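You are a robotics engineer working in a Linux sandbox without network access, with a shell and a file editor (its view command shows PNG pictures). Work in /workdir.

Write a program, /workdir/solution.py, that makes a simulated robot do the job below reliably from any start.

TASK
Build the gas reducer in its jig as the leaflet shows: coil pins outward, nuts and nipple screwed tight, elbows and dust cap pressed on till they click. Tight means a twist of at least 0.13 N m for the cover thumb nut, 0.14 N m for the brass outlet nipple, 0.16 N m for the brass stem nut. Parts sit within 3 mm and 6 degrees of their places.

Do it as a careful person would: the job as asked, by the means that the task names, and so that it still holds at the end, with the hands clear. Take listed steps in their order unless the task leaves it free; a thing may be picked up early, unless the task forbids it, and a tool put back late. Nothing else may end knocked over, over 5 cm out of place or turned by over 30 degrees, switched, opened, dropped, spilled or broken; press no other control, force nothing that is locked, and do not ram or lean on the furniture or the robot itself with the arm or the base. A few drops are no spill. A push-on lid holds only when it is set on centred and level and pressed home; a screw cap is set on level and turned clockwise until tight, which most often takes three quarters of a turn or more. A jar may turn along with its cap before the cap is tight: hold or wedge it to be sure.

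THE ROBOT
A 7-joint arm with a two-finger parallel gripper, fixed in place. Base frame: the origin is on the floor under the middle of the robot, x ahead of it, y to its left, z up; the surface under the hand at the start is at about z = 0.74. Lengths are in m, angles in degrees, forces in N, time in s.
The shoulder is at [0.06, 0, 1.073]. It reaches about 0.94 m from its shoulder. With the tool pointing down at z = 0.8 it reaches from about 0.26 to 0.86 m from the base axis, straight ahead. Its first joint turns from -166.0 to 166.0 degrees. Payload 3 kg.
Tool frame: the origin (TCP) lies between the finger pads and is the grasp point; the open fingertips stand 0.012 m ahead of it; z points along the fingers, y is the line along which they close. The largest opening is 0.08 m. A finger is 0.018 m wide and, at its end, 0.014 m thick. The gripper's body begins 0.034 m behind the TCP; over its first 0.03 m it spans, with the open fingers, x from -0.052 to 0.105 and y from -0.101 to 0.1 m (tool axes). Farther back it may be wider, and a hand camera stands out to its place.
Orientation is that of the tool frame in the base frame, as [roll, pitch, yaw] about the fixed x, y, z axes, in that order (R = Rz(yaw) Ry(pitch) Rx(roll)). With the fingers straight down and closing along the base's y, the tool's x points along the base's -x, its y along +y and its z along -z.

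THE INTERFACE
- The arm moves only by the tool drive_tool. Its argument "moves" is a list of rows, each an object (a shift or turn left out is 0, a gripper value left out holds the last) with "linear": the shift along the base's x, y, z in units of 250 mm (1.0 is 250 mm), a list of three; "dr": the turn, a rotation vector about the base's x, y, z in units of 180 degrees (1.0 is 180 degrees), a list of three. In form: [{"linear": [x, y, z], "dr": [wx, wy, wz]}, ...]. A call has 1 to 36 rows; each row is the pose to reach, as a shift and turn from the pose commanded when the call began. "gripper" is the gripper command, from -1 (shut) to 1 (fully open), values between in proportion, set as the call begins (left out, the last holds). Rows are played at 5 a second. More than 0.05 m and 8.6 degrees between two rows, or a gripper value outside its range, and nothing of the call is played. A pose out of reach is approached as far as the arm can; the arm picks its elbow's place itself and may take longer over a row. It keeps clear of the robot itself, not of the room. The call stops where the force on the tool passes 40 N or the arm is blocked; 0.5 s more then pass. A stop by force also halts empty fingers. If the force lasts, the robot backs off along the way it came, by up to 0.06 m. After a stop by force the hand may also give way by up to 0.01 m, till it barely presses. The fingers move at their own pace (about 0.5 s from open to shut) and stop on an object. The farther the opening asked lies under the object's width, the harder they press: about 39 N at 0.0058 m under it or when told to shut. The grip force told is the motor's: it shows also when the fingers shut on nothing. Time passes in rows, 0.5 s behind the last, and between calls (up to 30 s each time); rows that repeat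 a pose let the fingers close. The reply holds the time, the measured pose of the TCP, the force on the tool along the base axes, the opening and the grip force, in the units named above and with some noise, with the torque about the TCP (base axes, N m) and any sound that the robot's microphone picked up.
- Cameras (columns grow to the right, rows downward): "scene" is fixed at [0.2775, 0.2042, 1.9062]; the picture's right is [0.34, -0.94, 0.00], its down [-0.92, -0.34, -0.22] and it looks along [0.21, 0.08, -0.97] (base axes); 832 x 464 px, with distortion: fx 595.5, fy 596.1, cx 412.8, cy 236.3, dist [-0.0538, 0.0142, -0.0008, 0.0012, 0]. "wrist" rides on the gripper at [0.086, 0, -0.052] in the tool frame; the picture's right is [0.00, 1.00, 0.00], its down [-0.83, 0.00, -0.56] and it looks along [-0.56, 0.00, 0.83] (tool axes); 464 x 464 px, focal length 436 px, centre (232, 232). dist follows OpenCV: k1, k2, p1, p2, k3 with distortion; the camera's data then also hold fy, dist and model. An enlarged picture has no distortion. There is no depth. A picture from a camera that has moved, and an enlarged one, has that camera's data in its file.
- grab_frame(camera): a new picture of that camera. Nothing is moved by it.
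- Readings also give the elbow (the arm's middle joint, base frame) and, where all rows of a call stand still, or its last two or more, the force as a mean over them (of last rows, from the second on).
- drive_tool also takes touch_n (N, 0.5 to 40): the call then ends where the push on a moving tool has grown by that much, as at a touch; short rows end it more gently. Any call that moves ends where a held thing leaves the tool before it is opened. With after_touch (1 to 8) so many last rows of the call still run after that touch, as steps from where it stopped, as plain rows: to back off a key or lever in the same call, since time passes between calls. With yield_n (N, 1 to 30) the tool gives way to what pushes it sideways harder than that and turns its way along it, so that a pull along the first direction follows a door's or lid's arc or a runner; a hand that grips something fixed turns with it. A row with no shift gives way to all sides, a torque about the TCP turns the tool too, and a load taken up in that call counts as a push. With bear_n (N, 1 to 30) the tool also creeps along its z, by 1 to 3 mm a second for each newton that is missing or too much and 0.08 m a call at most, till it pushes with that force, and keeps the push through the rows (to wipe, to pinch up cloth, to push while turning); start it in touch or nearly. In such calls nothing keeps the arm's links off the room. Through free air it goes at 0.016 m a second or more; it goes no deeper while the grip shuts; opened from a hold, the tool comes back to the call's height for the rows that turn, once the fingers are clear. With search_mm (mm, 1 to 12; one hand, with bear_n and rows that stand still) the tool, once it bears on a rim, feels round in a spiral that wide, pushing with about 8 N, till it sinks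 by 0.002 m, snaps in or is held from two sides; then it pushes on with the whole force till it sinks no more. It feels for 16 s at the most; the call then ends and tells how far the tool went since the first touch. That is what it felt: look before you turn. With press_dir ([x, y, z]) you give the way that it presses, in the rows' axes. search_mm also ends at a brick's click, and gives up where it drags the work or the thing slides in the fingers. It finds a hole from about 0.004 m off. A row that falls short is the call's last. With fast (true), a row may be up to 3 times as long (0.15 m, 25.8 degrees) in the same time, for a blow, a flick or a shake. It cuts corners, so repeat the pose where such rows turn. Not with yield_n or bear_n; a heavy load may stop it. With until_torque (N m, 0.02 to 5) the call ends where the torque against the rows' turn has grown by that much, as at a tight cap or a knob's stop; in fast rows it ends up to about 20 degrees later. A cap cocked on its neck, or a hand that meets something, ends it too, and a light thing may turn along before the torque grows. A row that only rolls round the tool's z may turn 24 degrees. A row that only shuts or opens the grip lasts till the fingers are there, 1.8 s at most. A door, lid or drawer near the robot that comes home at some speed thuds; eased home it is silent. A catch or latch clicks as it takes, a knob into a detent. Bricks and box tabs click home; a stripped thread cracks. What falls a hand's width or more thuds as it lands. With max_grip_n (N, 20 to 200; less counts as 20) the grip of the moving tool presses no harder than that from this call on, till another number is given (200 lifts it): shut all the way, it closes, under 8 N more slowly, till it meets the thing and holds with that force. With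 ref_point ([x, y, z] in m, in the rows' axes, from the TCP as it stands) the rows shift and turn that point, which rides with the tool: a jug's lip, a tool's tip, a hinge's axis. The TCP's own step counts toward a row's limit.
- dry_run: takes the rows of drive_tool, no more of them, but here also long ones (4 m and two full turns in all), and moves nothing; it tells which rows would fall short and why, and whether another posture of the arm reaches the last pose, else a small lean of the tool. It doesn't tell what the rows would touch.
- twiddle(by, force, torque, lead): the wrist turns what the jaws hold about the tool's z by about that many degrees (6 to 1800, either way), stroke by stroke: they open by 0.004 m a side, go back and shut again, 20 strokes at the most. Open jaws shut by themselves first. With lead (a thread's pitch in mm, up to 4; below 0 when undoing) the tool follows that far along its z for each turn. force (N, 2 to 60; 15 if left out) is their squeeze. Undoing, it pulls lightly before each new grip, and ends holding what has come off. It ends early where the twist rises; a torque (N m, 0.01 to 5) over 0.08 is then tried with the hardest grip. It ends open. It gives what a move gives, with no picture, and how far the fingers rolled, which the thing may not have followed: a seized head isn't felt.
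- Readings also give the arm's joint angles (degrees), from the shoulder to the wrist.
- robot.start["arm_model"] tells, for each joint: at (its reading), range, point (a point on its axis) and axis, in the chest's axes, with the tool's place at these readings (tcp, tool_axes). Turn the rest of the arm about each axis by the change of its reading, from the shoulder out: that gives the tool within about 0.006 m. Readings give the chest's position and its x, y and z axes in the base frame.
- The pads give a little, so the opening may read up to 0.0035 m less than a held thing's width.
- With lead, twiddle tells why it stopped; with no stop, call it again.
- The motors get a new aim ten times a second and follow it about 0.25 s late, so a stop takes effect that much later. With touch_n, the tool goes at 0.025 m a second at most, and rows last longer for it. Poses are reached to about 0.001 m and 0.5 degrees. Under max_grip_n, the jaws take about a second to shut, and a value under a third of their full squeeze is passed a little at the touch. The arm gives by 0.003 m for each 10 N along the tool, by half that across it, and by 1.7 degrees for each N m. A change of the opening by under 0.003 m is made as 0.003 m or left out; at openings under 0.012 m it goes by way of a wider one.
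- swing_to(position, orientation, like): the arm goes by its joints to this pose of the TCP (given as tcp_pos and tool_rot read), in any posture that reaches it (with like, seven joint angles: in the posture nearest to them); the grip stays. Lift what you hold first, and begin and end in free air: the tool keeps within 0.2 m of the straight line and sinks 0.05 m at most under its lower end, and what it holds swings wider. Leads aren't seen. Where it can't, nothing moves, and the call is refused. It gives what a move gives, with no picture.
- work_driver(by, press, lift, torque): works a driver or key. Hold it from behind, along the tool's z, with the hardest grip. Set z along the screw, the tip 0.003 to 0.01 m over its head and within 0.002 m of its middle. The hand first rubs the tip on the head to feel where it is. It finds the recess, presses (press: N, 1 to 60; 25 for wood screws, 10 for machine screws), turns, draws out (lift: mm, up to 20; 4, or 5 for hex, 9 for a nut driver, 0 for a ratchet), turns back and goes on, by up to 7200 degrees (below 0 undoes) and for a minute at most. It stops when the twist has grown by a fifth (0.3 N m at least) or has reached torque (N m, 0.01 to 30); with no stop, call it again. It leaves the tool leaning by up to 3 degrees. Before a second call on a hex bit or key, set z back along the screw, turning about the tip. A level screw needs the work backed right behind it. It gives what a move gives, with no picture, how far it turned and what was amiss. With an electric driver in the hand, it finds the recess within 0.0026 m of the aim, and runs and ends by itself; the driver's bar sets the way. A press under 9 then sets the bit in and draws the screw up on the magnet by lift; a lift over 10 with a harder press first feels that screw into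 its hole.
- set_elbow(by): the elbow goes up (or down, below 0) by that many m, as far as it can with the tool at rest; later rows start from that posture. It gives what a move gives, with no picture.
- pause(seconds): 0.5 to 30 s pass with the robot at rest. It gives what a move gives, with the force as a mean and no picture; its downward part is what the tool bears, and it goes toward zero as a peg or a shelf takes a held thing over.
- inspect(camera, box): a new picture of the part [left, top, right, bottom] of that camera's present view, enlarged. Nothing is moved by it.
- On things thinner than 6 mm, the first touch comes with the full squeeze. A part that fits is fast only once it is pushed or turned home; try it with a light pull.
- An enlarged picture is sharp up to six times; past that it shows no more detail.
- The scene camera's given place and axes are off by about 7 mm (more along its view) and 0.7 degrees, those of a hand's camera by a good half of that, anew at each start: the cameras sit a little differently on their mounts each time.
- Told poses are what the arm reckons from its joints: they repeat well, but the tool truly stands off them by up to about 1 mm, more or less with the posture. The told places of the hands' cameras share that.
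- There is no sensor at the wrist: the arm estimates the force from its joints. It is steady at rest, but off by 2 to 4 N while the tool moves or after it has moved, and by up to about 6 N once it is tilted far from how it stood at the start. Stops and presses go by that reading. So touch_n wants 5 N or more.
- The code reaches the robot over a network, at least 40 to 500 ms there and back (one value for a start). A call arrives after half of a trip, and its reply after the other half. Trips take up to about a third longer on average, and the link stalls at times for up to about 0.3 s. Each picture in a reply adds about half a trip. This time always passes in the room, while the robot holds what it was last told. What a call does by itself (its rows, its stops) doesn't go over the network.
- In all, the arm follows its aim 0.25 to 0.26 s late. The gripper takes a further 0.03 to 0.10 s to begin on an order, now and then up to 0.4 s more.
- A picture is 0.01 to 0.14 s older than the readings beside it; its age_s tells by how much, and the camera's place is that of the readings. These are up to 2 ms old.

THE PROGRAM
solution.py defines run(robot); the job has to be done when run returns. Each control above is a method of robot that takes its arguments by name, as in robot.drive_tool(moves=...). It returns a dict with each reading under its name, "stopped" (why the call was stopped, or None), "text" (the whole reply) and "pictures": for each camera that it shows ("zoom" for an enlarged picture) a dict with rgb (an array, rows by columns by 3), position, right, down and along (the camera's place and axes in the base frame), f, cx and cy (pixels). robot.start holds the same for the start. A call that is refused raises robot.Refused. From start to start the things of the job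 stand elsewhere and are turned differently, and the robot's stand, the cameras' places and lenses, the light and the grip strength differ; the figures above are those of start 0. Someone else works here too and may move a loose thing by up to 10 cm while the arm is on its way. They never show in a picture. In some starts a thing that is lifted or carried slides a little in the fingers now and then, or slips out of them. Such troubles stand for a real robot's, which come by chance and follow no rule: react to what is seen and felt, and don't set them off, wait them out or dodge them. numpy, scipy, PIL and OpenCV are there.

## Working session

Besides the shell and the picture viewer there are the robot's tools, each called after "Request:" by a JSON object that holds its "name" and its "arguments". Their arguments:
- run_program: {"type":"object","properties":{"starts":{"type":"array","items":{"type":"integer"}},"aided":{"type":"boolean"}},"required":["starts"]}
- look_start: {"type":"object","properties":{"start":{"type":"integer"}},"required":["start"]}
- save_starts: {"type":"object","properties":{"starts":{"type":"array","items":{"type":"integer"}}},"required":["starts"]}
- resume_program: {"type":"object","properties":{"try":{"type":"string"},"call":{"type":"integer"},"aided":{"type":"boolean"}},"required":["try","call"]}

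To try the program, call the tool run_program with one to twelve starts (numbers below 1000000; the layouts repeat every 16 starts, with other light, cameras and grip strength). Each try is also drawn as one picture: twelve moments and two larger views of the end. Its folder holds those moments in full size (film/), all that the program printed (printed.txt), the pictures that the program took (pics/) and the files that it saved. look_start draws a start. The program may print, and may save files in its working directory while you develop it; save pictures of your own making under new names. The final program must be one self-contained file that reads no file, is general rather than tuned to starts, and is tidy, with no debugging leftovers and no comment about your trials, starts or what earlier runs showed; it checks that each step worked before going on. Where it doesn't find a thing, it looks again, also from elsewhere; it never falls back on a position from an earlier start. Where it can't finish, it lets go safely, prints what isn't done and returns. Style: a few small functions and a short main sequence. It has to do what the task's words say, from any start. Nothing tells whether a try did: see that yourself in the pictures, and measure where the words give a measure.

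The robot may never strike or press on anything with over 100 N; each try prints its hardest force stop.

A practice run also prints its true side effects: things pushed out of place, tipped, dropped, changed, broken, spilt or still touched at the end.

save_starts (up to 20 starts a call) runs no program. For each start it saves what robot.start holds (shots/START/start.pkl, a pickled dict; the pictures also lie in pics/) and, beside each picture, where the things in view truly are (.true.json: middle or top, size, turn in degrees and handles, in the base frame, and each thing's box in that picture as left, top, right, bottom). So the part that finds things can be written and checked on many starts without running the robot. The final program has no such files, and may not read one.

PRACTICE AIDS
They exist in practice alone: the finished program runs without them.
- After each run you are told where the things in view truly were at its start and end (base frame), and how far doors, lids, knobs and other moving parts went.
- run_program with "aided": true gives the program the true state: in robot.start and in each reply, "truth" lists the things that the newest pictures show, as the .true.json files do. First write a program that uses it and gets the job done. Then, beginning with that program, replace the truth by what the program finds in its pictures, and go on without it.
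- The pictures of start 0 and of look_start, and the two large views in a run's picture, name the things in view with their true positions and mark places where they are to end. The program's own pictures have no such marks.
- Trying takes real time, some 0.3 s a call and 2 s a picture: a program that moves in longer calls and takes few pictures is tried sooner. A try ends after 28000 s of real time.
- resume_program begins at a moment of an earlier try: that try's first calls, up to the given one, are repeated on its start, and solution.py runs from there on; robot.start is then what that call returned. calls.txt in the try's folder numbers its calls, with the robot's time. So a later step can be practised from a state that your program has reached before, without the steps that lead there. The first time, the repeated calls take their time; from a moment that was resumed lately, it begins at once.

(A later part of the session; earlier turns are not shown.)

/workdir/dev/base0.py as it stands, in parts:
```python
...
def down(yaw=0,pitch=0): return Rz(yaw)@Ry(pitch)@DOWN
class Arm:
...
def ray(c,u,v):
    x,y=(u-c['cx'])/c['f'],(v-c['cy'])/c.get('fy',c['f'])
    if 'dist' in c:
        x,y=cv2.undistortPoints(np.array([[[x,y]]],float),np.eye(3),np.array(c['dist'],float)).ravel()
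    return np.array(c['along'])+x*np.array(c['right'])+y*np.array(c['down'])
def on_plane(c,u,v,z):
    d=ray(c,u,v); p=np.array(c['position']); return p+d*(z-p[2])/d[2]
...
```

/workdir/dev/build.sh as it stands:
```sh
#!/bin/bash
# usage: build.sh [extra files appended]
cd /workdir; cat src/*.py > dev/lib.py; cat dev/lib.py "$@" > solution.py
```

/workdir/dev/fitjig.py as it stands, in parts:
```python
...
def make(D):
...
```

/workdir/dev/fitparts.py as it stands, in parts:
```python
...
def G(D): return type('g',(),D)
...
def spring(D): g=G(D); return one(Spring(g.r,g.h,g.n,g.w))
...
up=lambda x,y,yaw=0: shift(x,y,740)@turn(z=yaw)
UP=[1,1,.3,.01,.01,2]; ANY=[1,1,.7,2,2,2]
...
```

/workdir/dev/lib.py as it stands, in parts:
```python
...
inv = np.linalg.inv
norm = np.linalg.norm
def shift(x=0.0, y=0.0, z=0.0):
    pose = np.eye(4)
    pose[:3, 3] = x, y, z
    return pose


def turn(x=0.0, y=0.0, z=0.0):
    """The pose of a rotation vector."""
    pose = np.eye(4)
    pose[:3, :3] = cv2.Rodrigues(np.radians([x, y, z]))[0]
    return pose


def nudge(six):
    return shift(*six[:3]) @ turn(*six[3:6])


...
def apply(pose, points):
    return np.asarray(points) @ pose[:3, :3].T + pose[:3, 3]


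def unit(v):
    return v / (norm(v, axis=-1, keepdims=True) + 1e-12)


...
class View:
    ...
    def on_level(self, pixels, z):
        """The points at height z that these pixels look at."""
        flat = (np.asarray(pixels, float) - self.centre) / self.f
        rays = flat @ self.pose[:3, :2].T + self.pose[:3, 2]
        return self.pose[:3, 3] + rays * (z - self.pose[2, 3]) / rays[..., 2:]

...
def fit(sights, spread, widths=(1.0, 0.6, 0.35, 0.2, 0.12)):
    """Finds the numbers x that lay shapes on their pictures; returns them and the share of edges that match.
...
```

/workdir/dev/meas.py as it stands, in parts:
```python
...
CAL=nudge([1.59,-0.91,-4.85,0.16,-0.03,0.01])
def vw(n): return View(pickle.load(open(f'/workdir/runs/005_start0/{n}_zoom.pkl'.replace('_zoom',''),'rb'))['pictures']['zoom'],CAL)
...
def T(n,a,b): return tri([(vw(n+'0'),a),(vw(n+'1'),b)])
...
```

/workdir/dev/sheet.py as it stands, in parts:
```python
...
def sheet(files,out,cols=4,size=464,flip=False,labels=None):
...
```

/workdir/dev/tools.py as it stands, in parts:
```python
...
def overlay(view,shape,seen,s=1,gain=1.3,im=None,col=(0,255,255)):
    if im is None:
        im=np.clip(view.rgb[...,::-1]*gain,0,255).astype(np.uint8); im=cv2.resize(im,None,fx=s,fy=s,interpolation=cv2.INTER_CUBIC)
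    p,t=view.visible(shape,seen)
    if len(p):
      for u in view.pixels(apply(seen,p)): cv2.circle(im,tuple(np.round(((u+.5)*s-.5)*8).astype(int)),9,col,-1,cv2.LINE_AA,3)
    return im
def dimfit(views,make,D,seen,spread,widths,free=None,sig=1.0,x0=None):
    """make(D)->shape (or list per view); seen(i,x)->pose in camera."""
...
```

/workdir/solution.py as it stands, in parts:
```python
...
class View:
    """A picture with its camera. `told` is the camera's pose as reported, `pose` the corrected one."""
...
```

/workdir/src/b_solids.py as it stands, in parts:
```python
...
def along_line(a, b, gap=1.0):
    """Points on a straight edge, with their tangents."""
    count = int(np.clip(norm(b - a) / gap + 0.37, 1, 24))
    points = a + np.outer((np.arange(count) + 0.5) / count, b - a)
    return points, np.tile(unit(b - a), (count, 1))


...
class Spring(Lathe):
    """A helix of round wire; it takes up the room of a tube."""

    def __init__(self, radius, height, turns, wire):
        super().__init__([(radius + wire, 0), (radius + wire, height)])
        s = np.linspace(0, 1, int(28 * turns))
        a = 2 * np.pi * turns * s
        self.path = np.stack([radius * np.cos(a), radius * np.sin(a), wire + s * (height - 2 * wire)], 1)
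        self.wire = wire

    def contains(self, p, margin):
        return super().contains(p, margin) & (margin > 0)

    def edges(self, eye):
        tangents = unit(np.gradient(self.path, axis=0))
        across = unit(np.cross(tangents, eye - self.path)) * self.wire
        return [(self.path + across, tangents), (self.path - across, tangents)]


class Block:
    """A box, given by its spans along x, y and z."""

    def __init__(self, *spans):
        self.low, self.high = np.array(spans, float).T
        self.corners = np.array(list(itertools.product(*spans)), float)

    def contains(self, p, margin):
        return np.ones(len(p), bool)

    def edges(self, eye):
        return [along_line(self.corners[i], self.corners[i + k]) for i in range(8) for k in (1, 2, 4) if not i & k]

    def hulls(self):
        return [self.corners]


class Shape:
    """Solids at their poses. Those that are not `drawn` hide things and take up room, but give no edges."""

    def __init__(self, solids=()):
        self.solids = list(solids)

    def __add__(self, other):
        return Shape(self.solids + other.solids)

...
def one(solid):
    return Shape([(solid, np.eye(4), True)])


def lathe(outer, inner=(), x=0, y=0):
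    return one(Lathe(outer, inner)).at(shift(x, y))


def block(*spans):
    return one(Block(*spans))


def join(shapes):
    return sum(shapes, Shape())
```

View /workdir/pics/ov.png

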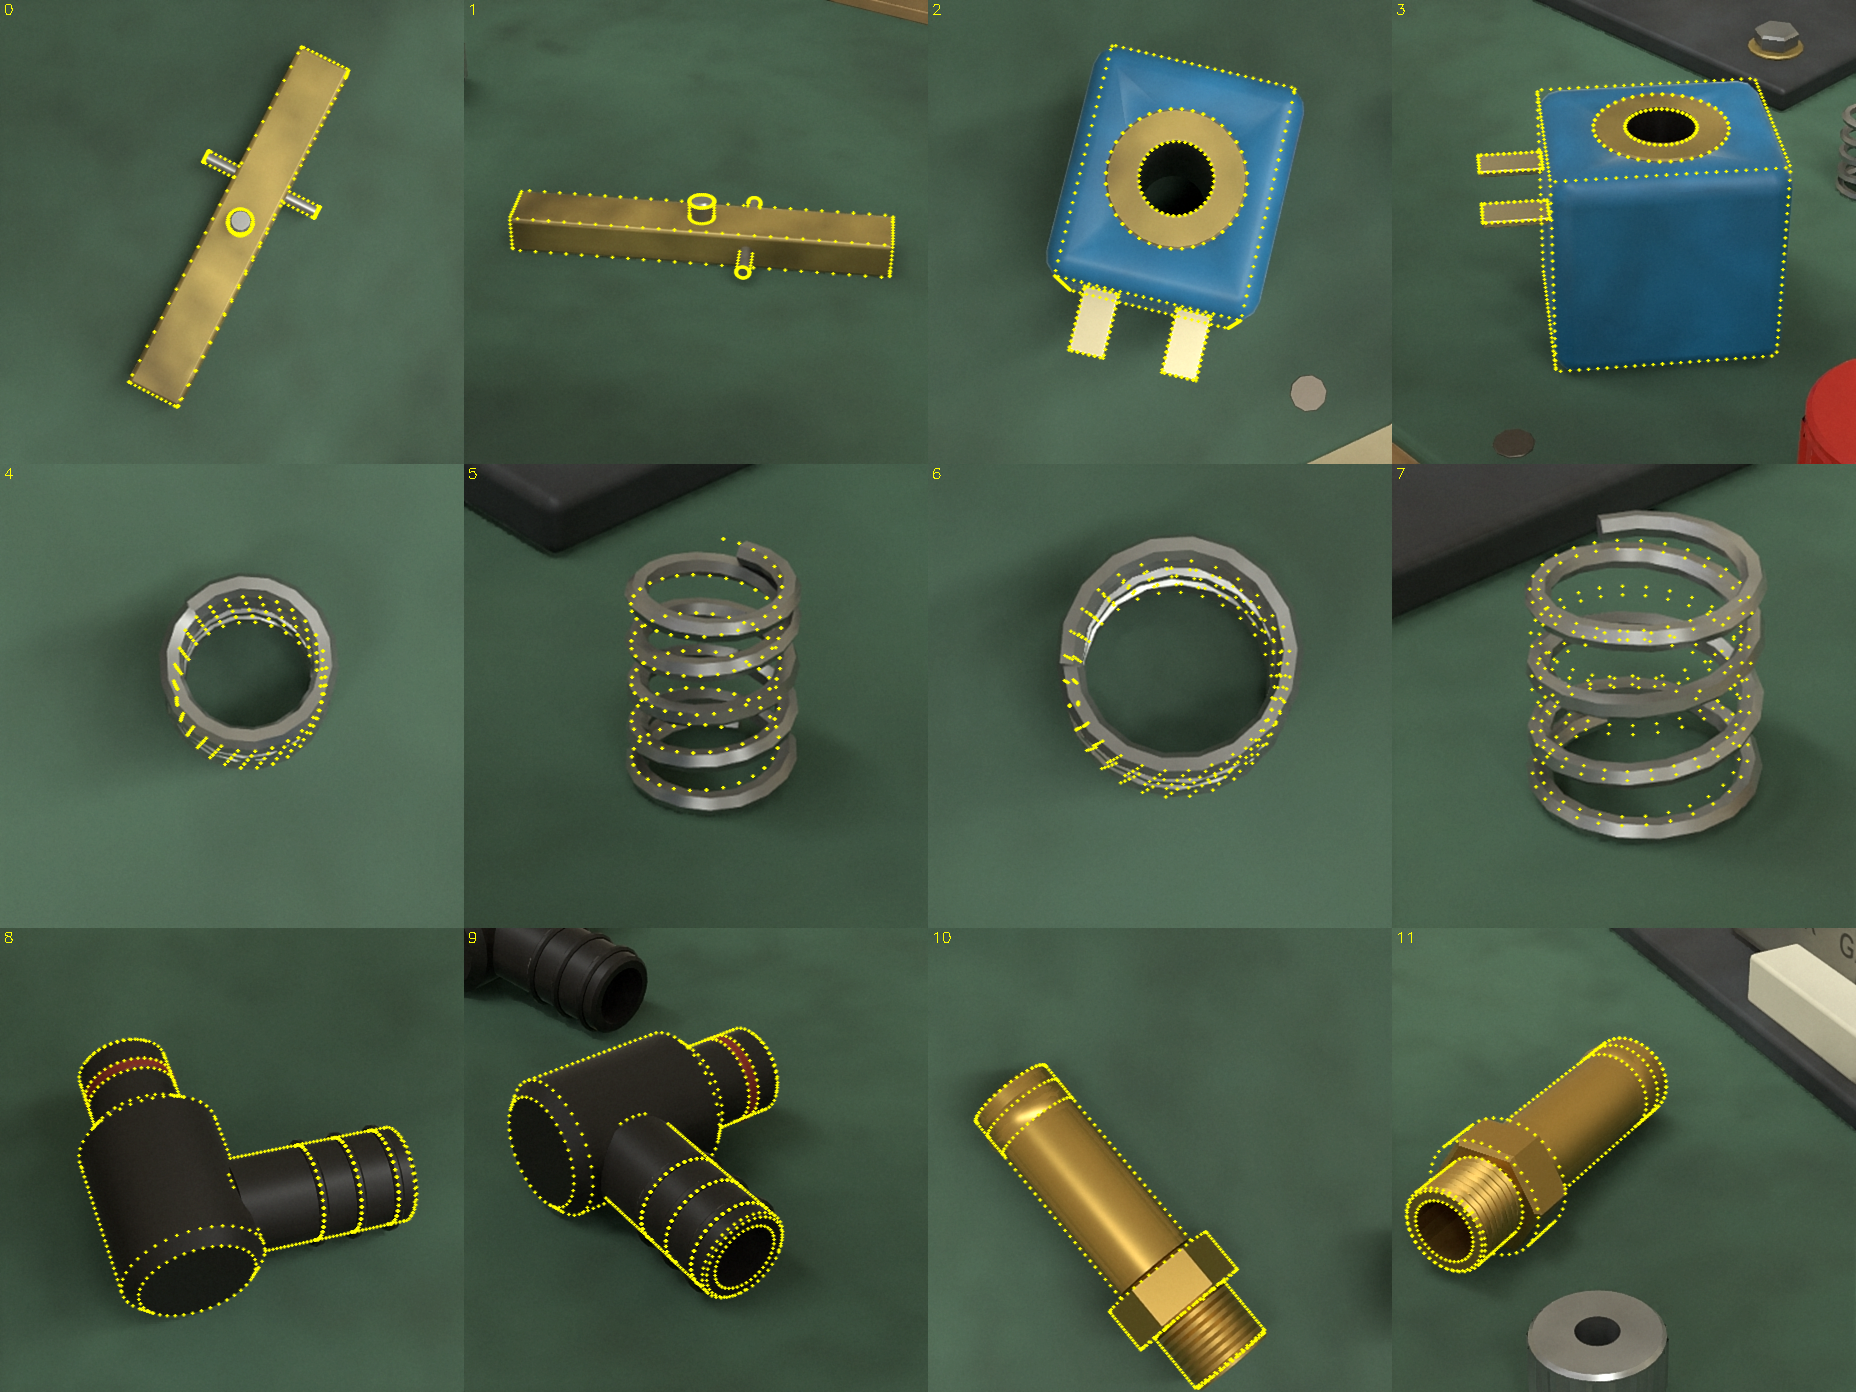

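```bash
cd /workdir; python3 - <<'EOF'
s=open('src/b_solids.py').read()
a=s.index('class Block:'); b=s.index('class Shape:')
s=s[:a]+'''class Block:
    """A box, given by its spans along x, y and z; its edges may be rounded."""

    def __init__(self, spans, rounding):
        self.low, self.high = np.array(spans, float).T
        self.rounding, self.core = rounding, (self.low + rounding, self.high - rounding)
        self.corners = np.array(list(itertools.product(*zip(*self.core))))

    def contains(self, p, margin):
        return norm(p - np.clip(p, *self.core), axis=1) <= max(self.rounding + margin, 0)

    def edges(self, eye):
        for i, k in itertools.product(range(8), (1, 2, 4)):
            if not i & k:
                points, tangents = along_line(self.corners[i], self.corners[i + k])
                for side in {-self.rounding, self.rounding}:
                    yield points + side * unit(np.cross(tangents, eye - points)), tangents

    def hulls(self):
        return [np.vstack([self.corners + self.rounding * d for d in np.vstack([np.eye(3), -np.eye(3)])])]


'''+s[b:]
s=s.replace('''def block(*spans):
    return one(Block(*spans))''','''def block(*spans, rounding=0):
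    return one(Block(spans, rounding))''')
open('src/b_solids.py','w').write(s)
EOF
dev/build.sh; cd dev; cat > fit2.py <<'EOF'
from fitparts import *
ims=[]
def go(name,make,D,P,sp,free,widths=[1.5,1,.7,.5,.3]):
    V=[vw(name+'0'),vw(name+'1')]; print('==',name)
    def seen(i,x): return inv(V[i].pose)@shift(*(x[6:9]*(i-.5)))@shift(*x[:3])@P@np.vstack([np.hstack([P[:3,:3].T@turn(*x[3:6])[:3,:3]@P[:3,:3],np.zeros((3,1))]),[0,0,0,1]])
    sp=list(sp)+[.3,.3,.1]
    x,_=dimfit(V,make,D,seen,sp,widths,free=[])
    x,D=dimfit(V,make,D,seen,sp,[.3,.2,.2,.12,.12,.08],free=free,x0=x)
    ims.extend([overlay(V[i],make(D),seen(i,x)) for i in(0,1)])
for name,D,P in [('nspring',dict(r=6,h=18,n=5,w=.8),up(505,212)),('wspring',dict(r=8.6,h=20,n=4,w=.85),up(541,250))]:
    v=vw(name+'1'); sc=[]
    for a in range(0,360,15):
        x,m=fit([(v,spring(D),lambda x:inv(v.pose)@P@nudge([x[0],x[1],0,0,0,a+x[2]]))],[.5,.5,5],[.3,.2,.12]); sc.append((round(m,2),a+x[2]))
    print(max(sc)); go(name,spring,D,P@turn(z=max(sc)[1]),[1,1,.2,.01,.01,10],['r','h','w'],[.2,.2])
def coil(D): g=G(D); return block((g.x0,g.x1),(-g.w,g.w),(0,g.t),rounding=g.rr)+lathe([(g.r,g.t),(g.r,g.h)],[(g.ri,g.t),(g.ri,g.h)])+join(block((g.p0,g.x0),sorted((s*g.y0,s*g.y1)),(g.z0,g.z1)) for s in(-1,1))
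go('coil',coil,dict(x0=-20,x1=20,w=17,t=39,rr=4,r=11.5,h=39.2,ri=6.1,p0=-31,y0=5,y1=11,z0=28,z1=28.8),up(460,168.6,7),UP,['x0','x1','w','rr','t'])
def blk(D):
    g=G(D); return block((g.x0,g.x1),(g.y0,g.y1),(0,g.h))+join(lathe([(D[f'r{k}'],g.h),(D[f'r{k}'],g.h+.01)],x=D[f'x{k}h'],y=D[f'y{k}h']) for k in range(5))+lathe([(12,30),(12,30.2)],x=g.sx)+lathe([(12.5,30),(12.5,30.2)],x=0)
B=up(636.8,266.8,-44); H=apply(inv(B),[[683.1,300.3,760],[729.8,255,760],[772.7,213.5,760],[713.9,192.6,760],[752,156,760]]); print(H.round(1))
v=vw('block0'); print(apply(inv(B),v.on_level(463-np.array([[348,1030],[0,1170],[0,1310],[26,1391],[464,1194],[464,1155]])%464,760)).round(1))
D=dict(x0=-24,x1=184,y0=-24,y1=82,h=20,sx=53)
for k in range(5): D.update({f'r{k}':[8.5,7.5,7.5,6,7][k],f'x{k}h':H[k,0],f'y{k}h':H[k,1]})
go('block',blk,D,B,UP,[k for k in D if k!='h'],[2,1.5,1,.7,.5,.3])
sheet(ims,'/workdir/pics/ov.png',flip=True)
EOF
python3 fit2.py
```

```text
(0.33, np.float64(135.31820323354052))
== nspring
match [0.62 0.42] x [-0.07  0.1  -0.08 -0.   -0.    2.87 -0.16 -0.13 -0.01]
r=6.00, h=18.00, n=5.00, w=0.80
match [0.36 0.24] x [-0.11  0.12 -0.08 -0.   -0.    0.18 -0.18 -0.17 -0.01]
r=6.03, h=17.93, n=5.00, w=0.76
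(0.26, np.float64(267.85376144606306))
== wspring
match [0.56 0.36] x [ 0.24  0.17  0.04 -0.   -0.   -0.5  -0.02  0.11  0.02]
r=8.60, h=20.00, n=4.00, w=0.85
match [0.37 0.2 ] x [ 0.28  0.34  0.15  0.   -0.   -8.05 -0.39  0.16  0.02]
r=8.56, h=19.58, n=4.00, w=0.74
== coil
match [0.8 0.8] x [ 0.02  0.19  0.02 -0.    0.   -0.24 -0.39  0.23  0.01]
x0=-20.00, x1=20.00, w=17.00, t=39.00, rr=4.00, r=11.50, h=39.20, ri=6.10, p0=-31.00, y0=5.00, y1=11.00, z0=28.00, z1=28.80
match [0.69 0.61] x [ 0.04  0.28 -0.15 -0.    0.   -0.19 -0.48  0.32  0.03]
x0=-19.95, x1=19.53, w=16.82, t=38.96, rr=2.28?, r=11.50, h=39.20, ri=6.10, p0=-31.00, y0=5.00, y1=11.00, z0=28.00, z1=28.80
[[ 10.   56.3  20. ]
 [ 75.1  56.1  20. ]
 [134.8  56.1  20. ]
 [107.    0.2  20. ]
 [159.8   0.3  20. ]]
[[189.6  81.8  20. ]
 [-10.7  82.4  20. ]
 [-29.7  15.1  20. ]
 [-29.8 -20.5  20. ]
 [-14.4  69.3  20. ]
 [ -8.3  91.   20. ]]
== block
match [0.53 0.46] x [ 0.02  0.52 -0.2  -0.    0.   -0.06 -0.48  0.27  0.  ]
x0=-24.00, x1=184.00, y0=-24.00, y1=82.00, h=20.00, sx=53.00, r0=8.50, x0h=10.03, y0h=56.26, r1=7.50, x1h=75.10, y1h=56.12, r2=7.50, x2h=134.78, y2h=56.06, r3=6.00, x3h=107.00, y3h=0.18, r4=7.00, x4h=159.84, y4h=0.32
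match [0.76 0.68] x [ 0.07  0.31  0.13  0.    0.   -0.09 -0.14 -0.2   0.03]
x0=-24.24?, x1=183.26?, y0=-24.19?, y1=82.83?, h=20.00, sx=53.09?, r0=8.36, x0h=10.05?, y0h=55.85?, r1=7.33, x1h=75.04?, y1h=55.81?, r2=7.32, x2h=134.99?, y2h=55.78?, r3=5.33, x3h=107.06?, y3h=-0.14?, r4=6.37, x4h=159.99?, y4h=-0.07?
```

View /workdir/pics/ov.png

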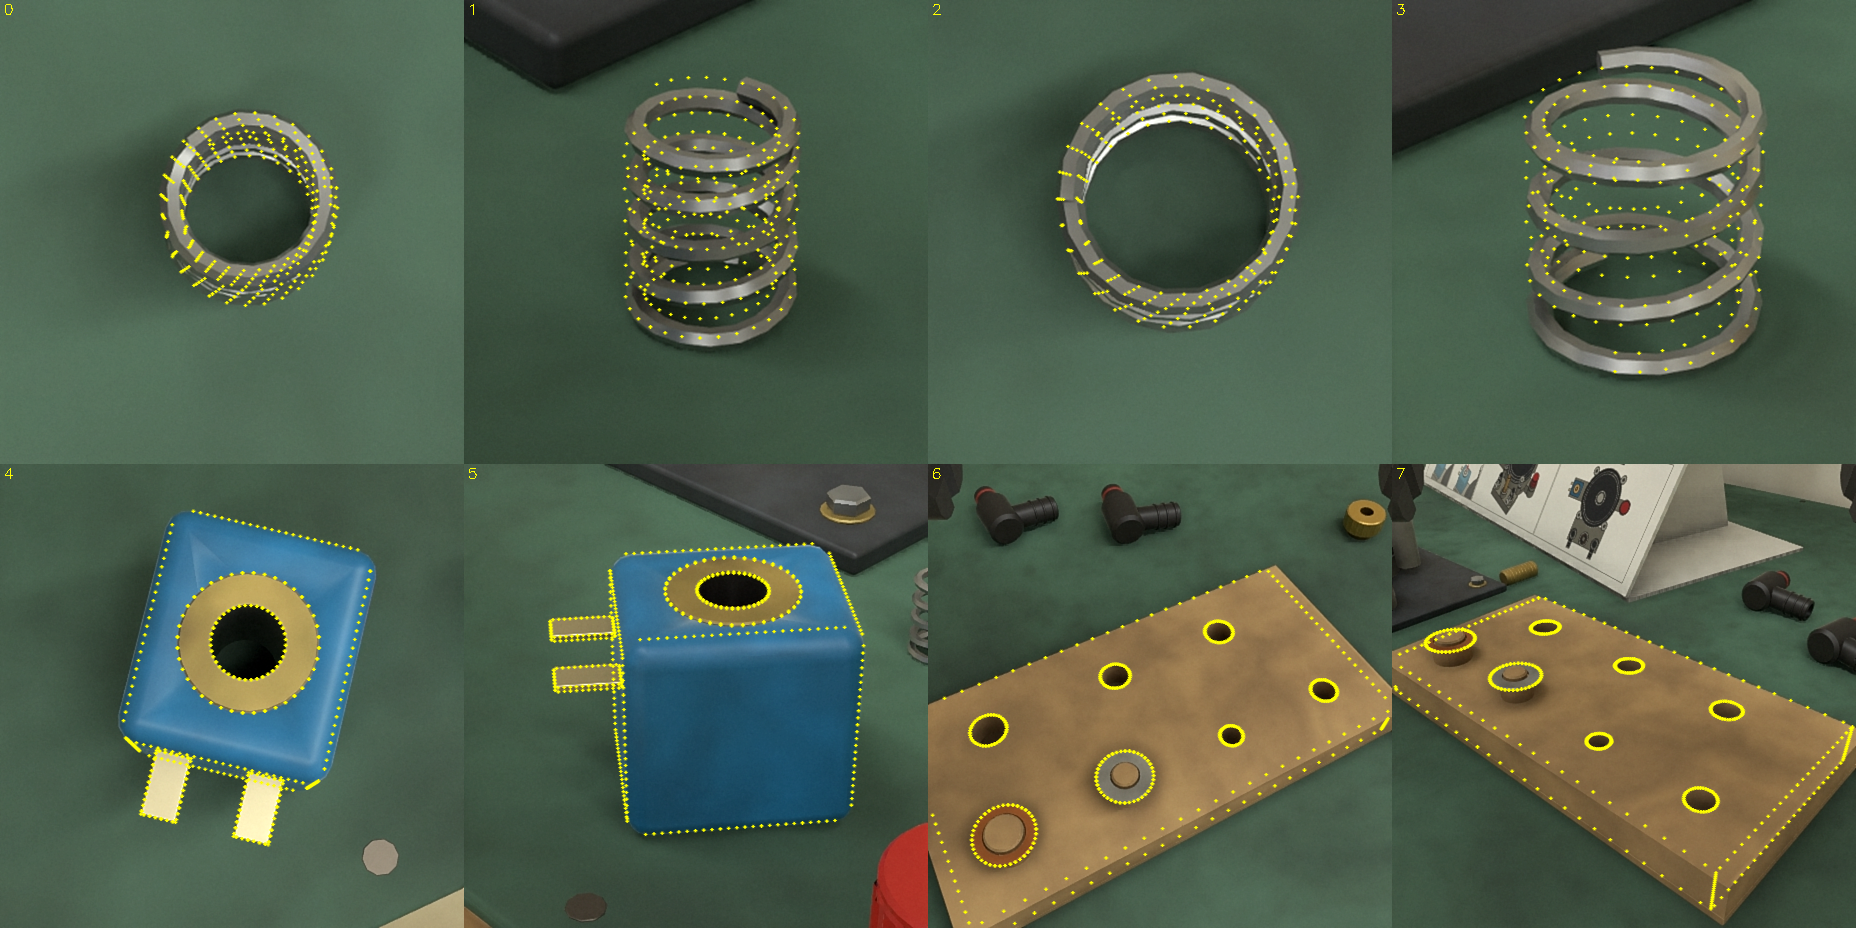

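```bash
cd /workdir; python3 - <<'EOF'
s=open('src/b_solids.py').read()
s=s.replace('''        s = np.linspace(0, 1, int(28 * turns))
        a = 2 * np.pi * turns * s
        self.path = np.stack([radius * np.cos(a), radius * np.sin(a), wire + s * (height - 2 * wire)], 1)
''','''        a = np.radians(np.arange(0, 360 * turns, 12))
        rise = np.interp(a / (2 * np.pi), [flat, turns - flat], [wire, height - wire])
        self.path = np.stack([radius * np.cos(a), radius * np.sin(a), rise], 1)
''').replace("radius, height, turns, wire):","radius, height, turns, wire, flat=0.5):").replace('"""A helix of round wire; it','"""A helix of round wire with flat ends; it')
open('src/b_solids.py','w').write(s)
s=open('dev/fit2.py').read()
s=s[:s.index('def coil(D)')].replace("w=.8)","w=.8,fl=.5)").replace("w=.85)","w=.85,fl=.5)").replace("['r','h','w']","['r','h','w','fl']").replace("ims=[]","ims=[]\ndef spring(D): g=G(D); return one(Spring(g.r,g.h,g.n,g.w,g.fl))")
s+='''
def coil(D): g=G(D); return block((g.x0,-g.x0),(-g.w,g.w),(0,g.t),rounding=g.rr)+lathe([(g.r,g.h-.1),(g.r,g.h)],[(g.ri,g.h-.1),(g.ri,g.h)])+join(block((g.p0,g.x0),sorted((s*g.y0,s*g.y1)),(g.z0,g.z1)) for s in(-1,1))
go('coil',coil,dict(x0=-20,w=18,t=39,rr=4,r=11.5,h=39.2,ri=6.1,p0=-31,y0=5,y1=11,z0=28,z1=28.8),up(460,168.6,7),UP,['rr','h','t','w','x0'],[.3,.2])
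go('cap',cap,dict(r=14.5,h0=21.5,h=24,c=.7),up(494.7,112.9),UP,['r','h','h0'],[.3,.2])
go('swasher',wash,dict(r=12,b=29,h=31,c=.4,ri=6.3,pr0=8,pr=5.8,ph=33,pc=.7),up(675,230),UP,['b','h','ri'],[.3,.2])
go('cwasher',wash,dict(r=12.5,b=29,h=31,c=.4,ri=8.6,pr0=10,pr=8,ph=33.5,pc=.7),up(636.8,266.8),UP,['b','h','ri'],[.3,.2])
go('seat',seat,dict(r0=5,c0=.8,h0=8,r=8,h=17.5,c=.8,ri=2.35),up(690,-10.9),UP,['h','h0'],[.3,.2])
go('strainer',strainer,dict(r=6,h=30,c=1.1),lie(642.5,410.6,6,45),ANY,['h'],[.3,.2])
sheet(ims,'/workdir/pics/ov.png',flip=True)
'''
open('dev/fit3.py','w').write(s)
EOF
dev/build.sh; cd dev; python3 fit3.py | awk '/^match/{m=$0;n=0;next} /^==/{print;k=0;next} {k++; if(k==2) print m "\n" $0}'
```

```text
== nspring
match [0.35 0.44] x [ -0.09   0.32   0.03  -0.     0.   -10.52  -0.1    0.04  -0.  ]
r=5.94, h=17.76, n=5.00, w=0.79, fl=0.61
== wspring
match [0.36 0.44] x [ 3.300e-01  1.300e-01  8.000e-02 -0.000e+00  0.000e+00  1.054e+01
 -2.300e-01  9.000e-02  1.000e-02]
== coil
match [0.76 0.64] x [ 0.01  0.35 -0.11  0.    0.01 -0.15 -0.5   0.41 -0.  ]
x0=-19.89, w=18.03, t=38.82, rr=3.80?, r=11.50, h=39.01, ri=6.10, p0=-31.00, y0=5.00, y1=11.00, z0=28.00, z1=28.80
== cap
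match [0.61 0.67] x [-0.01  0.15  0.12  0.    0.   -0.   -0.41  0.09  0.  ]
r=14.48, h0=21.03, h=23.50, c=0.70
== swasher
match [0.49 0.5 ] x [ 0.05  0.37 -0.33 -0.    0.    0.   -0.68  0.36  0.05]
r=12.00, b=29.00, h=30.89, c=0.40, ri=6.33, pr0=8.00, pr=5.80, ph=33.00, pc=0.70
== cwasher
match [0.46 0.46] x [ 0.11  0.2  -0.45 -0.    0.    0.   -0.54  0.25  0.02]
r=12.50, b=29.26, h=31.12, c=0.40, ri=8.54, pr0=10.00, pr=8.00, ph=33.50, pc=0.70
== seat
match [0.89 0.79] x [ 0.03  0.18 -0.12  0.    0.    0.   -0.1   0.34  0.02]
r0=5.00, c0=0.80, h0=8.30, r=8.00, h=17.36, c=0.80, ri=2.35
== strainer
match [0.66 0.54] x [-0.17 -0.1  -0.07 -0.05  0.05  0.16 -0.32 -0.04 -0.02]
r=6.00, h=30.12?, c=1.10
```

View /workdir/pics/ov.png

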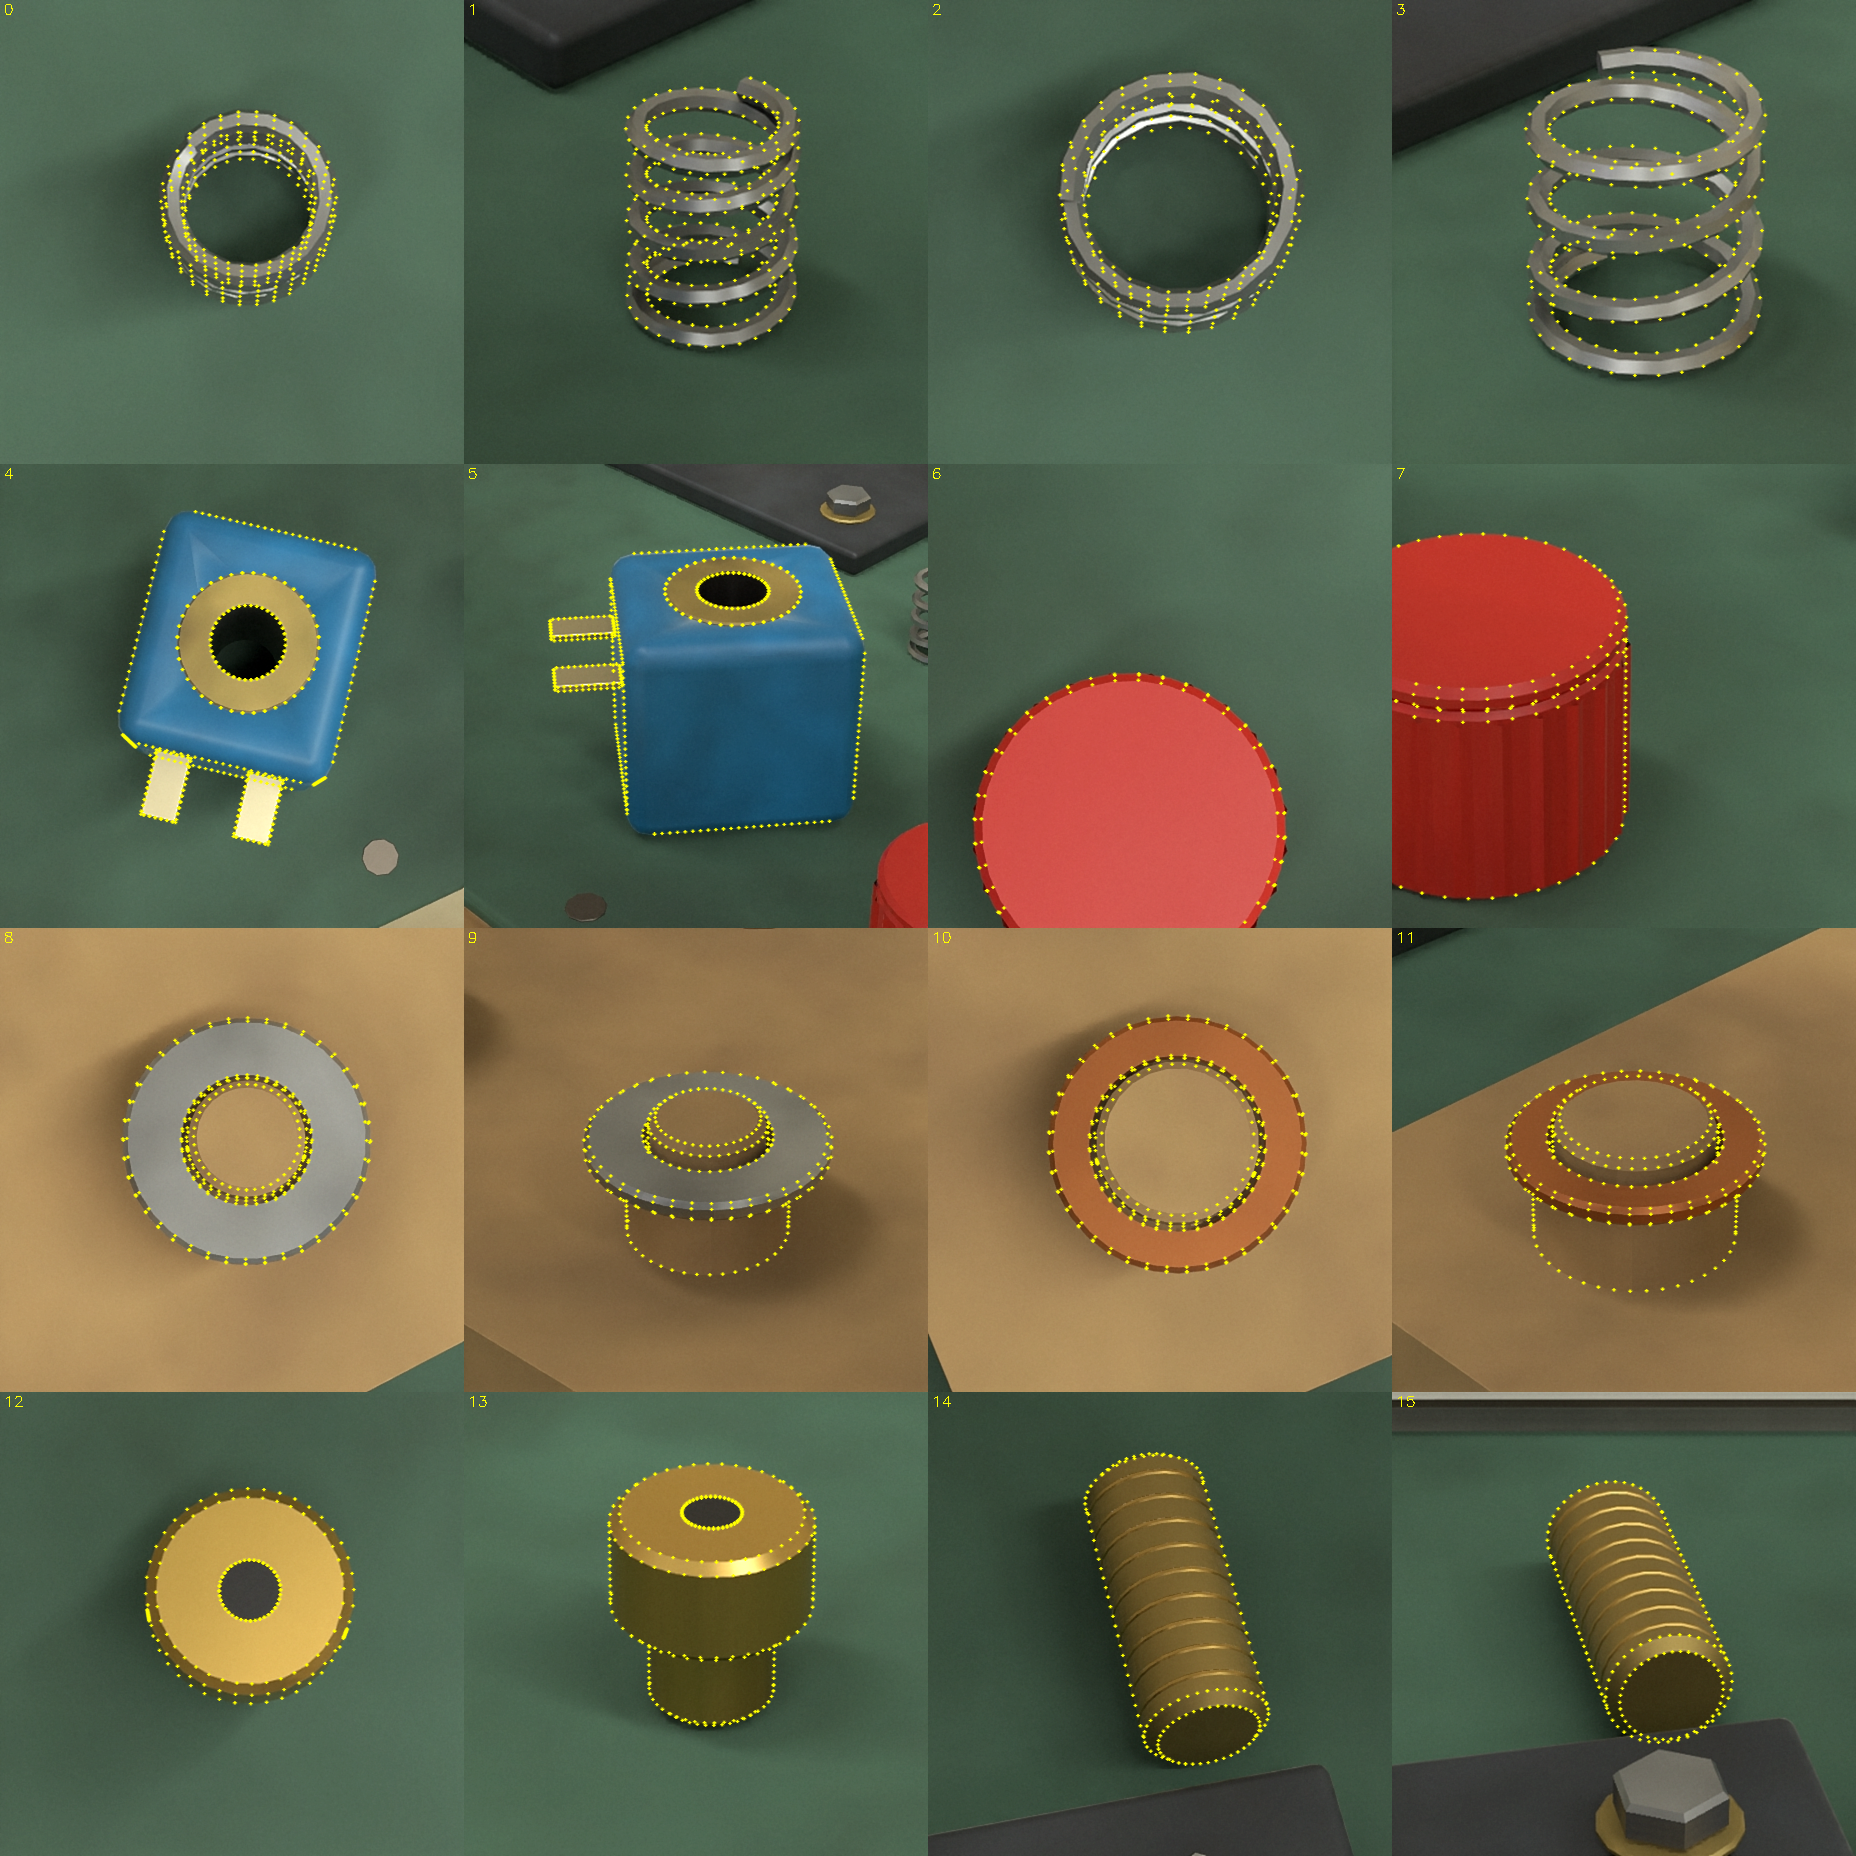

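```bash
cd /workdir/dev; cat > leaf.py <<'EOF'
from meas import *
np.set_printoptions(precision=1,suppress=True)
c=pickle.load(open('/workdir/runs/003_start0/z11.pkl','rb'))['pictures']['zoom']; c['cx']=c['cy']=928; v=View(c,CAL)
Jg=shift(495.0,423.13,740)@turn(z=-45)
a,b=v.on_level(1855-np.array([[93,1163],[1713,1318]]),741)
print(apply(inv(Jg),[a,b]),norm(b-a))
u=unit(b-a); e=v.pose[:3,3]
def side(p,uv,e=e,v=v):
    d=v.on_level(uv,740)-e; t=((p-e)@u)/(d@u); return e+t*d-p
for p,uv in((a,1855-np.array([48,390])),(b,1855-np.array([1855,560]))):
    s=side(p,uv); print(s,np.degrees(np.arctan2(s[2],norm(s[:2]))))
n=unit(np.cross(u,s))
import base0
sc=pickle.load(open('/workdir/shots/0/start.pkl','rb'))['pictures']['scene']
for uv in((155,39),(216,169),(413,126)):
    d=base0.ray(sc,*uv); E=sc['position']*1000; P=E+d*((a-E)@n)/(d@n); print(apply(inv(Jg),P),norm(P-a))
for uv in((711,196),(0,135),(55,463),(120,463),(600,10)): print(apply(inv(Jg),base0.on_plane(sc,*uv,.74)*1000))
EOF
python3 leaf.py; cd ..; cat dev/base0.py > solution.py; cat >> solution.py <<'EOF'
def run(robot):
    A=Arm(robot)
    def show(t,r): print(t,r['stopped'],r['time'],r['tcp_pos'],r['tool_rot'],r['contact_force'],r.get('mean force'),r['finger_gap'],r['gripper_force'],r['joint angles'])
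    g=np.array([.62,.0,.80]); R=down(0)
    A.go([.62,0,.95],R); show('go',A.go(g,R))
    for k in range(3): A.last=robot.pause(seconds=.5); show('p',A.last)
    for k in range(3):
        show('fix',A.go(g,R)); A.last=robot.pause(seconds=.5); show('p',A.last)
    for d in ([.0002,0,0],[.0002,0,0],[-.0002,0,0],[-.0002,0,0],[0,.0005,0],[0,-.0005,0]):
        r=robot.drive_tool(moves=[dict(linear=(np.array(d)/.25).tolist())]*3); show(d,r)
    A.last=r
    for k in range(6):
        r=A.go(A.p-[0,0,.005],None,step=.0025); show('dn',r)
    r=A.go(A.p-[0,0,.03],None,step=.002,touch_n=6,gripper=-.5); show('touch',r); print(r['text'])
    A.last=robot.pause(seconds=.5); show('p',A.last)
    show('up',A.go(A.p+[0,0,.005]))
    r=A.go(A.p-[0,0,.010],None,step=.0005,touch_n=5); show('touch',r)
    show('up',A.go(A.p+[0,0,.005]))
    r=A.go(A.p-[0,0,.010],None,step=.005,touch_n=5); show('touch',r)
    show('up',A.go(A.p+[0,0,.002]))
    r=robot.drive_tool(moves=[dict(linear=[0,0,0])]*10,bear_n=10); show('bear',r); print(r['text']); A.last=r
    show('up',A.go(A.p+[0,0,.15]))
    for yaw in (0,90,180,90,0,-90):
        show(('yaw',yaw),A.go(g+[0,0,.1],down(yaw)))
        show('tilt',A.go(g+[0,0,.1],down(yaw,-50)))
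        A.last=robot.set_elbow(by=.2); show('elb',A.last); print(A.last['text'][:100])
        show('back',A.go(g+[0,0,.1],down(yaw)))
        A.last=robot.set_elbow(by=.2); show('elb',A.last)
EOF
```

```text
[[-213.2  223.7    1. ]
 [ 203.6  137.5    1. ]] 425.6287422216327
[ 85.7  56.3 172.9] 59.33499052299961
[ 76.3  50.2 162.1] 60.5997378582052
[-166.1  370.2  272.5] 312.07771741821483
[-195.8  227.6   14.1] 22.174350517571238
[210.5 142.8  12.6] 431.57340639270706
[ 706.8 -248.9    0. ]
[-599.2  507.3    0. ]
[-688.4 -182.1    0. ]
[-572.8 -233.     0. ]
[707.2 225.6   0. ]
```

Request:
{"name": "run_program", "arguments": {"starts": [0]}}

```text
start 0: the program ran to its end; ended at 97 s after 62 calls; force stops 1, the hardest at 40 N; side effects: none; picture: runs/008_start0/film.png
truly, at the start (base frame, m): brass valve seat middle [0.69, -0.011, 0.749], turned 5.0 degrees; narrow lever spring middle [0.505, 0.212, 0.749], turned 70.0 degrees; rocker lever middle [0.606, 0.08, 0.746], turned 161.0 degrees; lugged cover gasket middle [0.221, 0.484, 0.753], turned -35.0 degrees; main diaphragm middle [0.341, 0.606, 0.748], turned -48.0 degrees; wide cover spring middle [0.541, 0.25, 0.75], turned 120.0 degrees; domed cover middle [0.163, 0.707, 0.754], turned -62.0 degrees; copper outlet washer middle [0.637, 0.267, 0.77], turned -44.0 degrees; gauze inlet strainer middle [0.653, 0.421, 0.746], turned 135.0 degrees; blue reducer coil middle [0.455, 0.168, 0.76], turned -83.0 degrees; steel coil washer middle [0.675, 0.23, 0.77], turned -44.0 degrees; cover thumb nut middle [0.39, 0.231, 0.748], turned 50.0 degrees; cover thumb nut middle [0.76, -0.052, 0.748], turned -18.0 degrees; cover thumb nut middle [0.707, 0.059, 0.748], turned 162.0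 degrees; cover thumb nut middle [0.553, 0.161, 0.748], turned 99.0 degrees; water elbow middle [0.868, 0.289, 0.75], turned -54.0 degrees
truly, at the end (base frame, m): brass valve seat middle [0.69, -0.011, 0.749], turned 5.0 degrees; narrow lever spring middle [0.505, 0.212, 0.749], turned 70.0 degrees; rocker lever middle [0.606, 0.08, 0.746], turned 161.0 degrees; lugged cover gasket middle [0.221, 0.484, 0.753], turned -35.0 degrees; main diaphragm middle [0.341, 0.606, 0.748], turned -48.0 degrees; wide cover spring middle [0.541, 0.25, 0.75], turned 120.0 degrees; domed cover middle [0.163, 0.707, 0.754], turned -62.0 degrees; copper outlet washer middle [0.637, 0.267, 0.77], turned -44.0 degrees; gauze inlet strainer middle [0.653, 0.421, 0.746], turned 135.0 degrees; blue reducer coil middle [0.455, 0.168, 0.76], turned -83.0 degrees; steel coil washer middle [0.675, 0.23, 0.77], turned -44.0 degrees; cover thumb nut middle [0.39, 0.231, 0.748], turned 50.0 degrees; cover thumb nut middle [0.76, -0.052, 0.748], turned -18.0 degrees; cover thumb nut middle [0.707, 0.059, 0.748], turned 162.0 degrees; cover thumb nut middle [0.553, 0.161, 0.748], turned 99.0 degrees; water elbow middle [0.868, 0.289, 0.75], turned -54.0 degrees
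] [-0.4, -0.9, -1.6] None 0.0202 0.1 [-11.3, 16.3, 11.3, 125.1, -4.6, 38.9, -177.1]
('yaw', 90) None 70.3 [0.6201, -0.0006, 0.8999] [180.0, 0.5, -90.5] [-1.9, -0.9, 0.1] None 0.0202 0.0 [-0.1, 16.1, 0.0, 125.0, 0.7, 39.0, -90.2]
tilt None 72.0 [0.6201, 0.0009, 0.9014] [-179.6, 49.6, -89.4] [0.5, -0.6, 2.7] None 0.0202 0.1 [-22.2, 24.5, 10.0, 116.4, 50.1, 64.5, -136.0]
elb None 72.8 [0.6202, -0.0, 0.9009] [-179.6, 49.6, -89.3] [0.8, -1.5, 2.9] None 0.0202 0.1 [-22.2, 24.6, 10.0, 116.3, 50.1, 64.5, -136.0]
time: 72.8
tcp_pos: [0.6202, -0.0, 0.9009]
tool_rot: [-179.6, 49.6, -89.3]
contact_force: [0.8, -1.5
back None 74.6 [0.6194, 0.0009, 0.8996] [180.0, 0.0, -90.2] [1.4, -0.3, -0.3] None 0.0202 0.2 [1.8, 16.0, -1.8, 125.2, 0.8, 38.8, -90.3]
elb None 75.5 [0.6198, 0.0005, 0.8994] [-180.0, 0.0, -90.1] [1.8, -0.7, -0.5] None 0.0202 0.0 [1.8, 16.1, -1.8, 125.1, 0.8, 38.8, -90.4]
('yaw', 0) None 78.2 [0.6202, 0.0001, 0.8999] [179.9, 0.2, -180.0] [0.3, 0.0, 0.0] None 0.0202 0.1 [13.0, 16.4, -13.0, 125.2, 6.0, 38.8, -4.2]
tilt None 81.8 [0.62, -0.0007, 0.9007] [179.7, 50.0, 179.6] [0.0, -1.4, -0.3] None 0.0202 0.0 [81.0, 50.8, -73.4, 135.9, 141.6, 32.4, -99.0]
elb None 83.6 [0.6199, -0.0005, 0.9004] [-179.9, 49.9, 179.9] [-0.4, -2.5, 0.4] None 0.0202 0.2 [43.1, 19.4, -39.9, 129.1, 163.5, 14.6, -151.4]
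time: 83.6
tcp_pos: [0.6199, -0.0005, 0.9004]
tool_rot: [-179.9, 49.9, 179.9]
contact_force: [-0.4, 
back None 86.5 [0.6194, -0.0001, 0.8997] [179.8, 0.0, 179.9] [-0.3, -1.9, 1.1] None 0.0202 0.0 [62.3, 35.6, -64.6, 122.4, 43.8, 49.9, -29.1]
elb None 88.3 [0.6198, 0.0002, 0.9004] [179.8, 0.0, -180.0] [-0.9, -0.4, 0.3] None 0.0202 0.0 [19.2, 17.0, -19.2, 124.9, 9.0, 39.4, -6.2]
('yaw', -90) None 91.1 [0.6205, -0.0008, 0.8997] [179.8, 0.1, 89.9] [-0.9, -1.0, -0.9] None 0.0202 0.1 [31.5, 18.9, -31.7, 124.8, 15.2, 39.8, 79.6]
tilt None 93.0 [0.6196, 0.0004, 0.9004] [-179.6, 50.0, 90.0] [-4.0, 0.2, -0.5] None 0.0202 0.2 [66.9, 41.8, -58.4, 119.1, -18.0, 50.5, 115.6]
elb None 93.9 [0.6196, 0.0011, 0.8993] [-179.5, 50.0, 90.1] [-2.2, -0.8, -0.4] None 0.0202 0.0 [65.0, 40.1, -56.3, 118.9, -20.7, 51.1, 117.5]
time: 93.9
tcp_pos: [0.6196, 0.0011, 0.8993]
tool_rot: [-179.5, 50.0, 90.1]
contact_force: [-2.2, -0
back None 95.9 [0.6205, -0.0001, 0.9008] [179.9, -0.1, 90.3] [-0.2, -0.6, 0.8] None 0.0202 0.1 [38.9, 20.6, -39.2, 124.4, 20.0, 41.0, 76.0]
elb None 97.0 [0.6202, -0.0, 0.9003] [180.0, 0.0, 90.2] [0.1, -0.8, 0.1] None 0.0202 0.0 [26.9, 18.0, -27.0, 124.8, 12.7, 39.8, 81.0]
```

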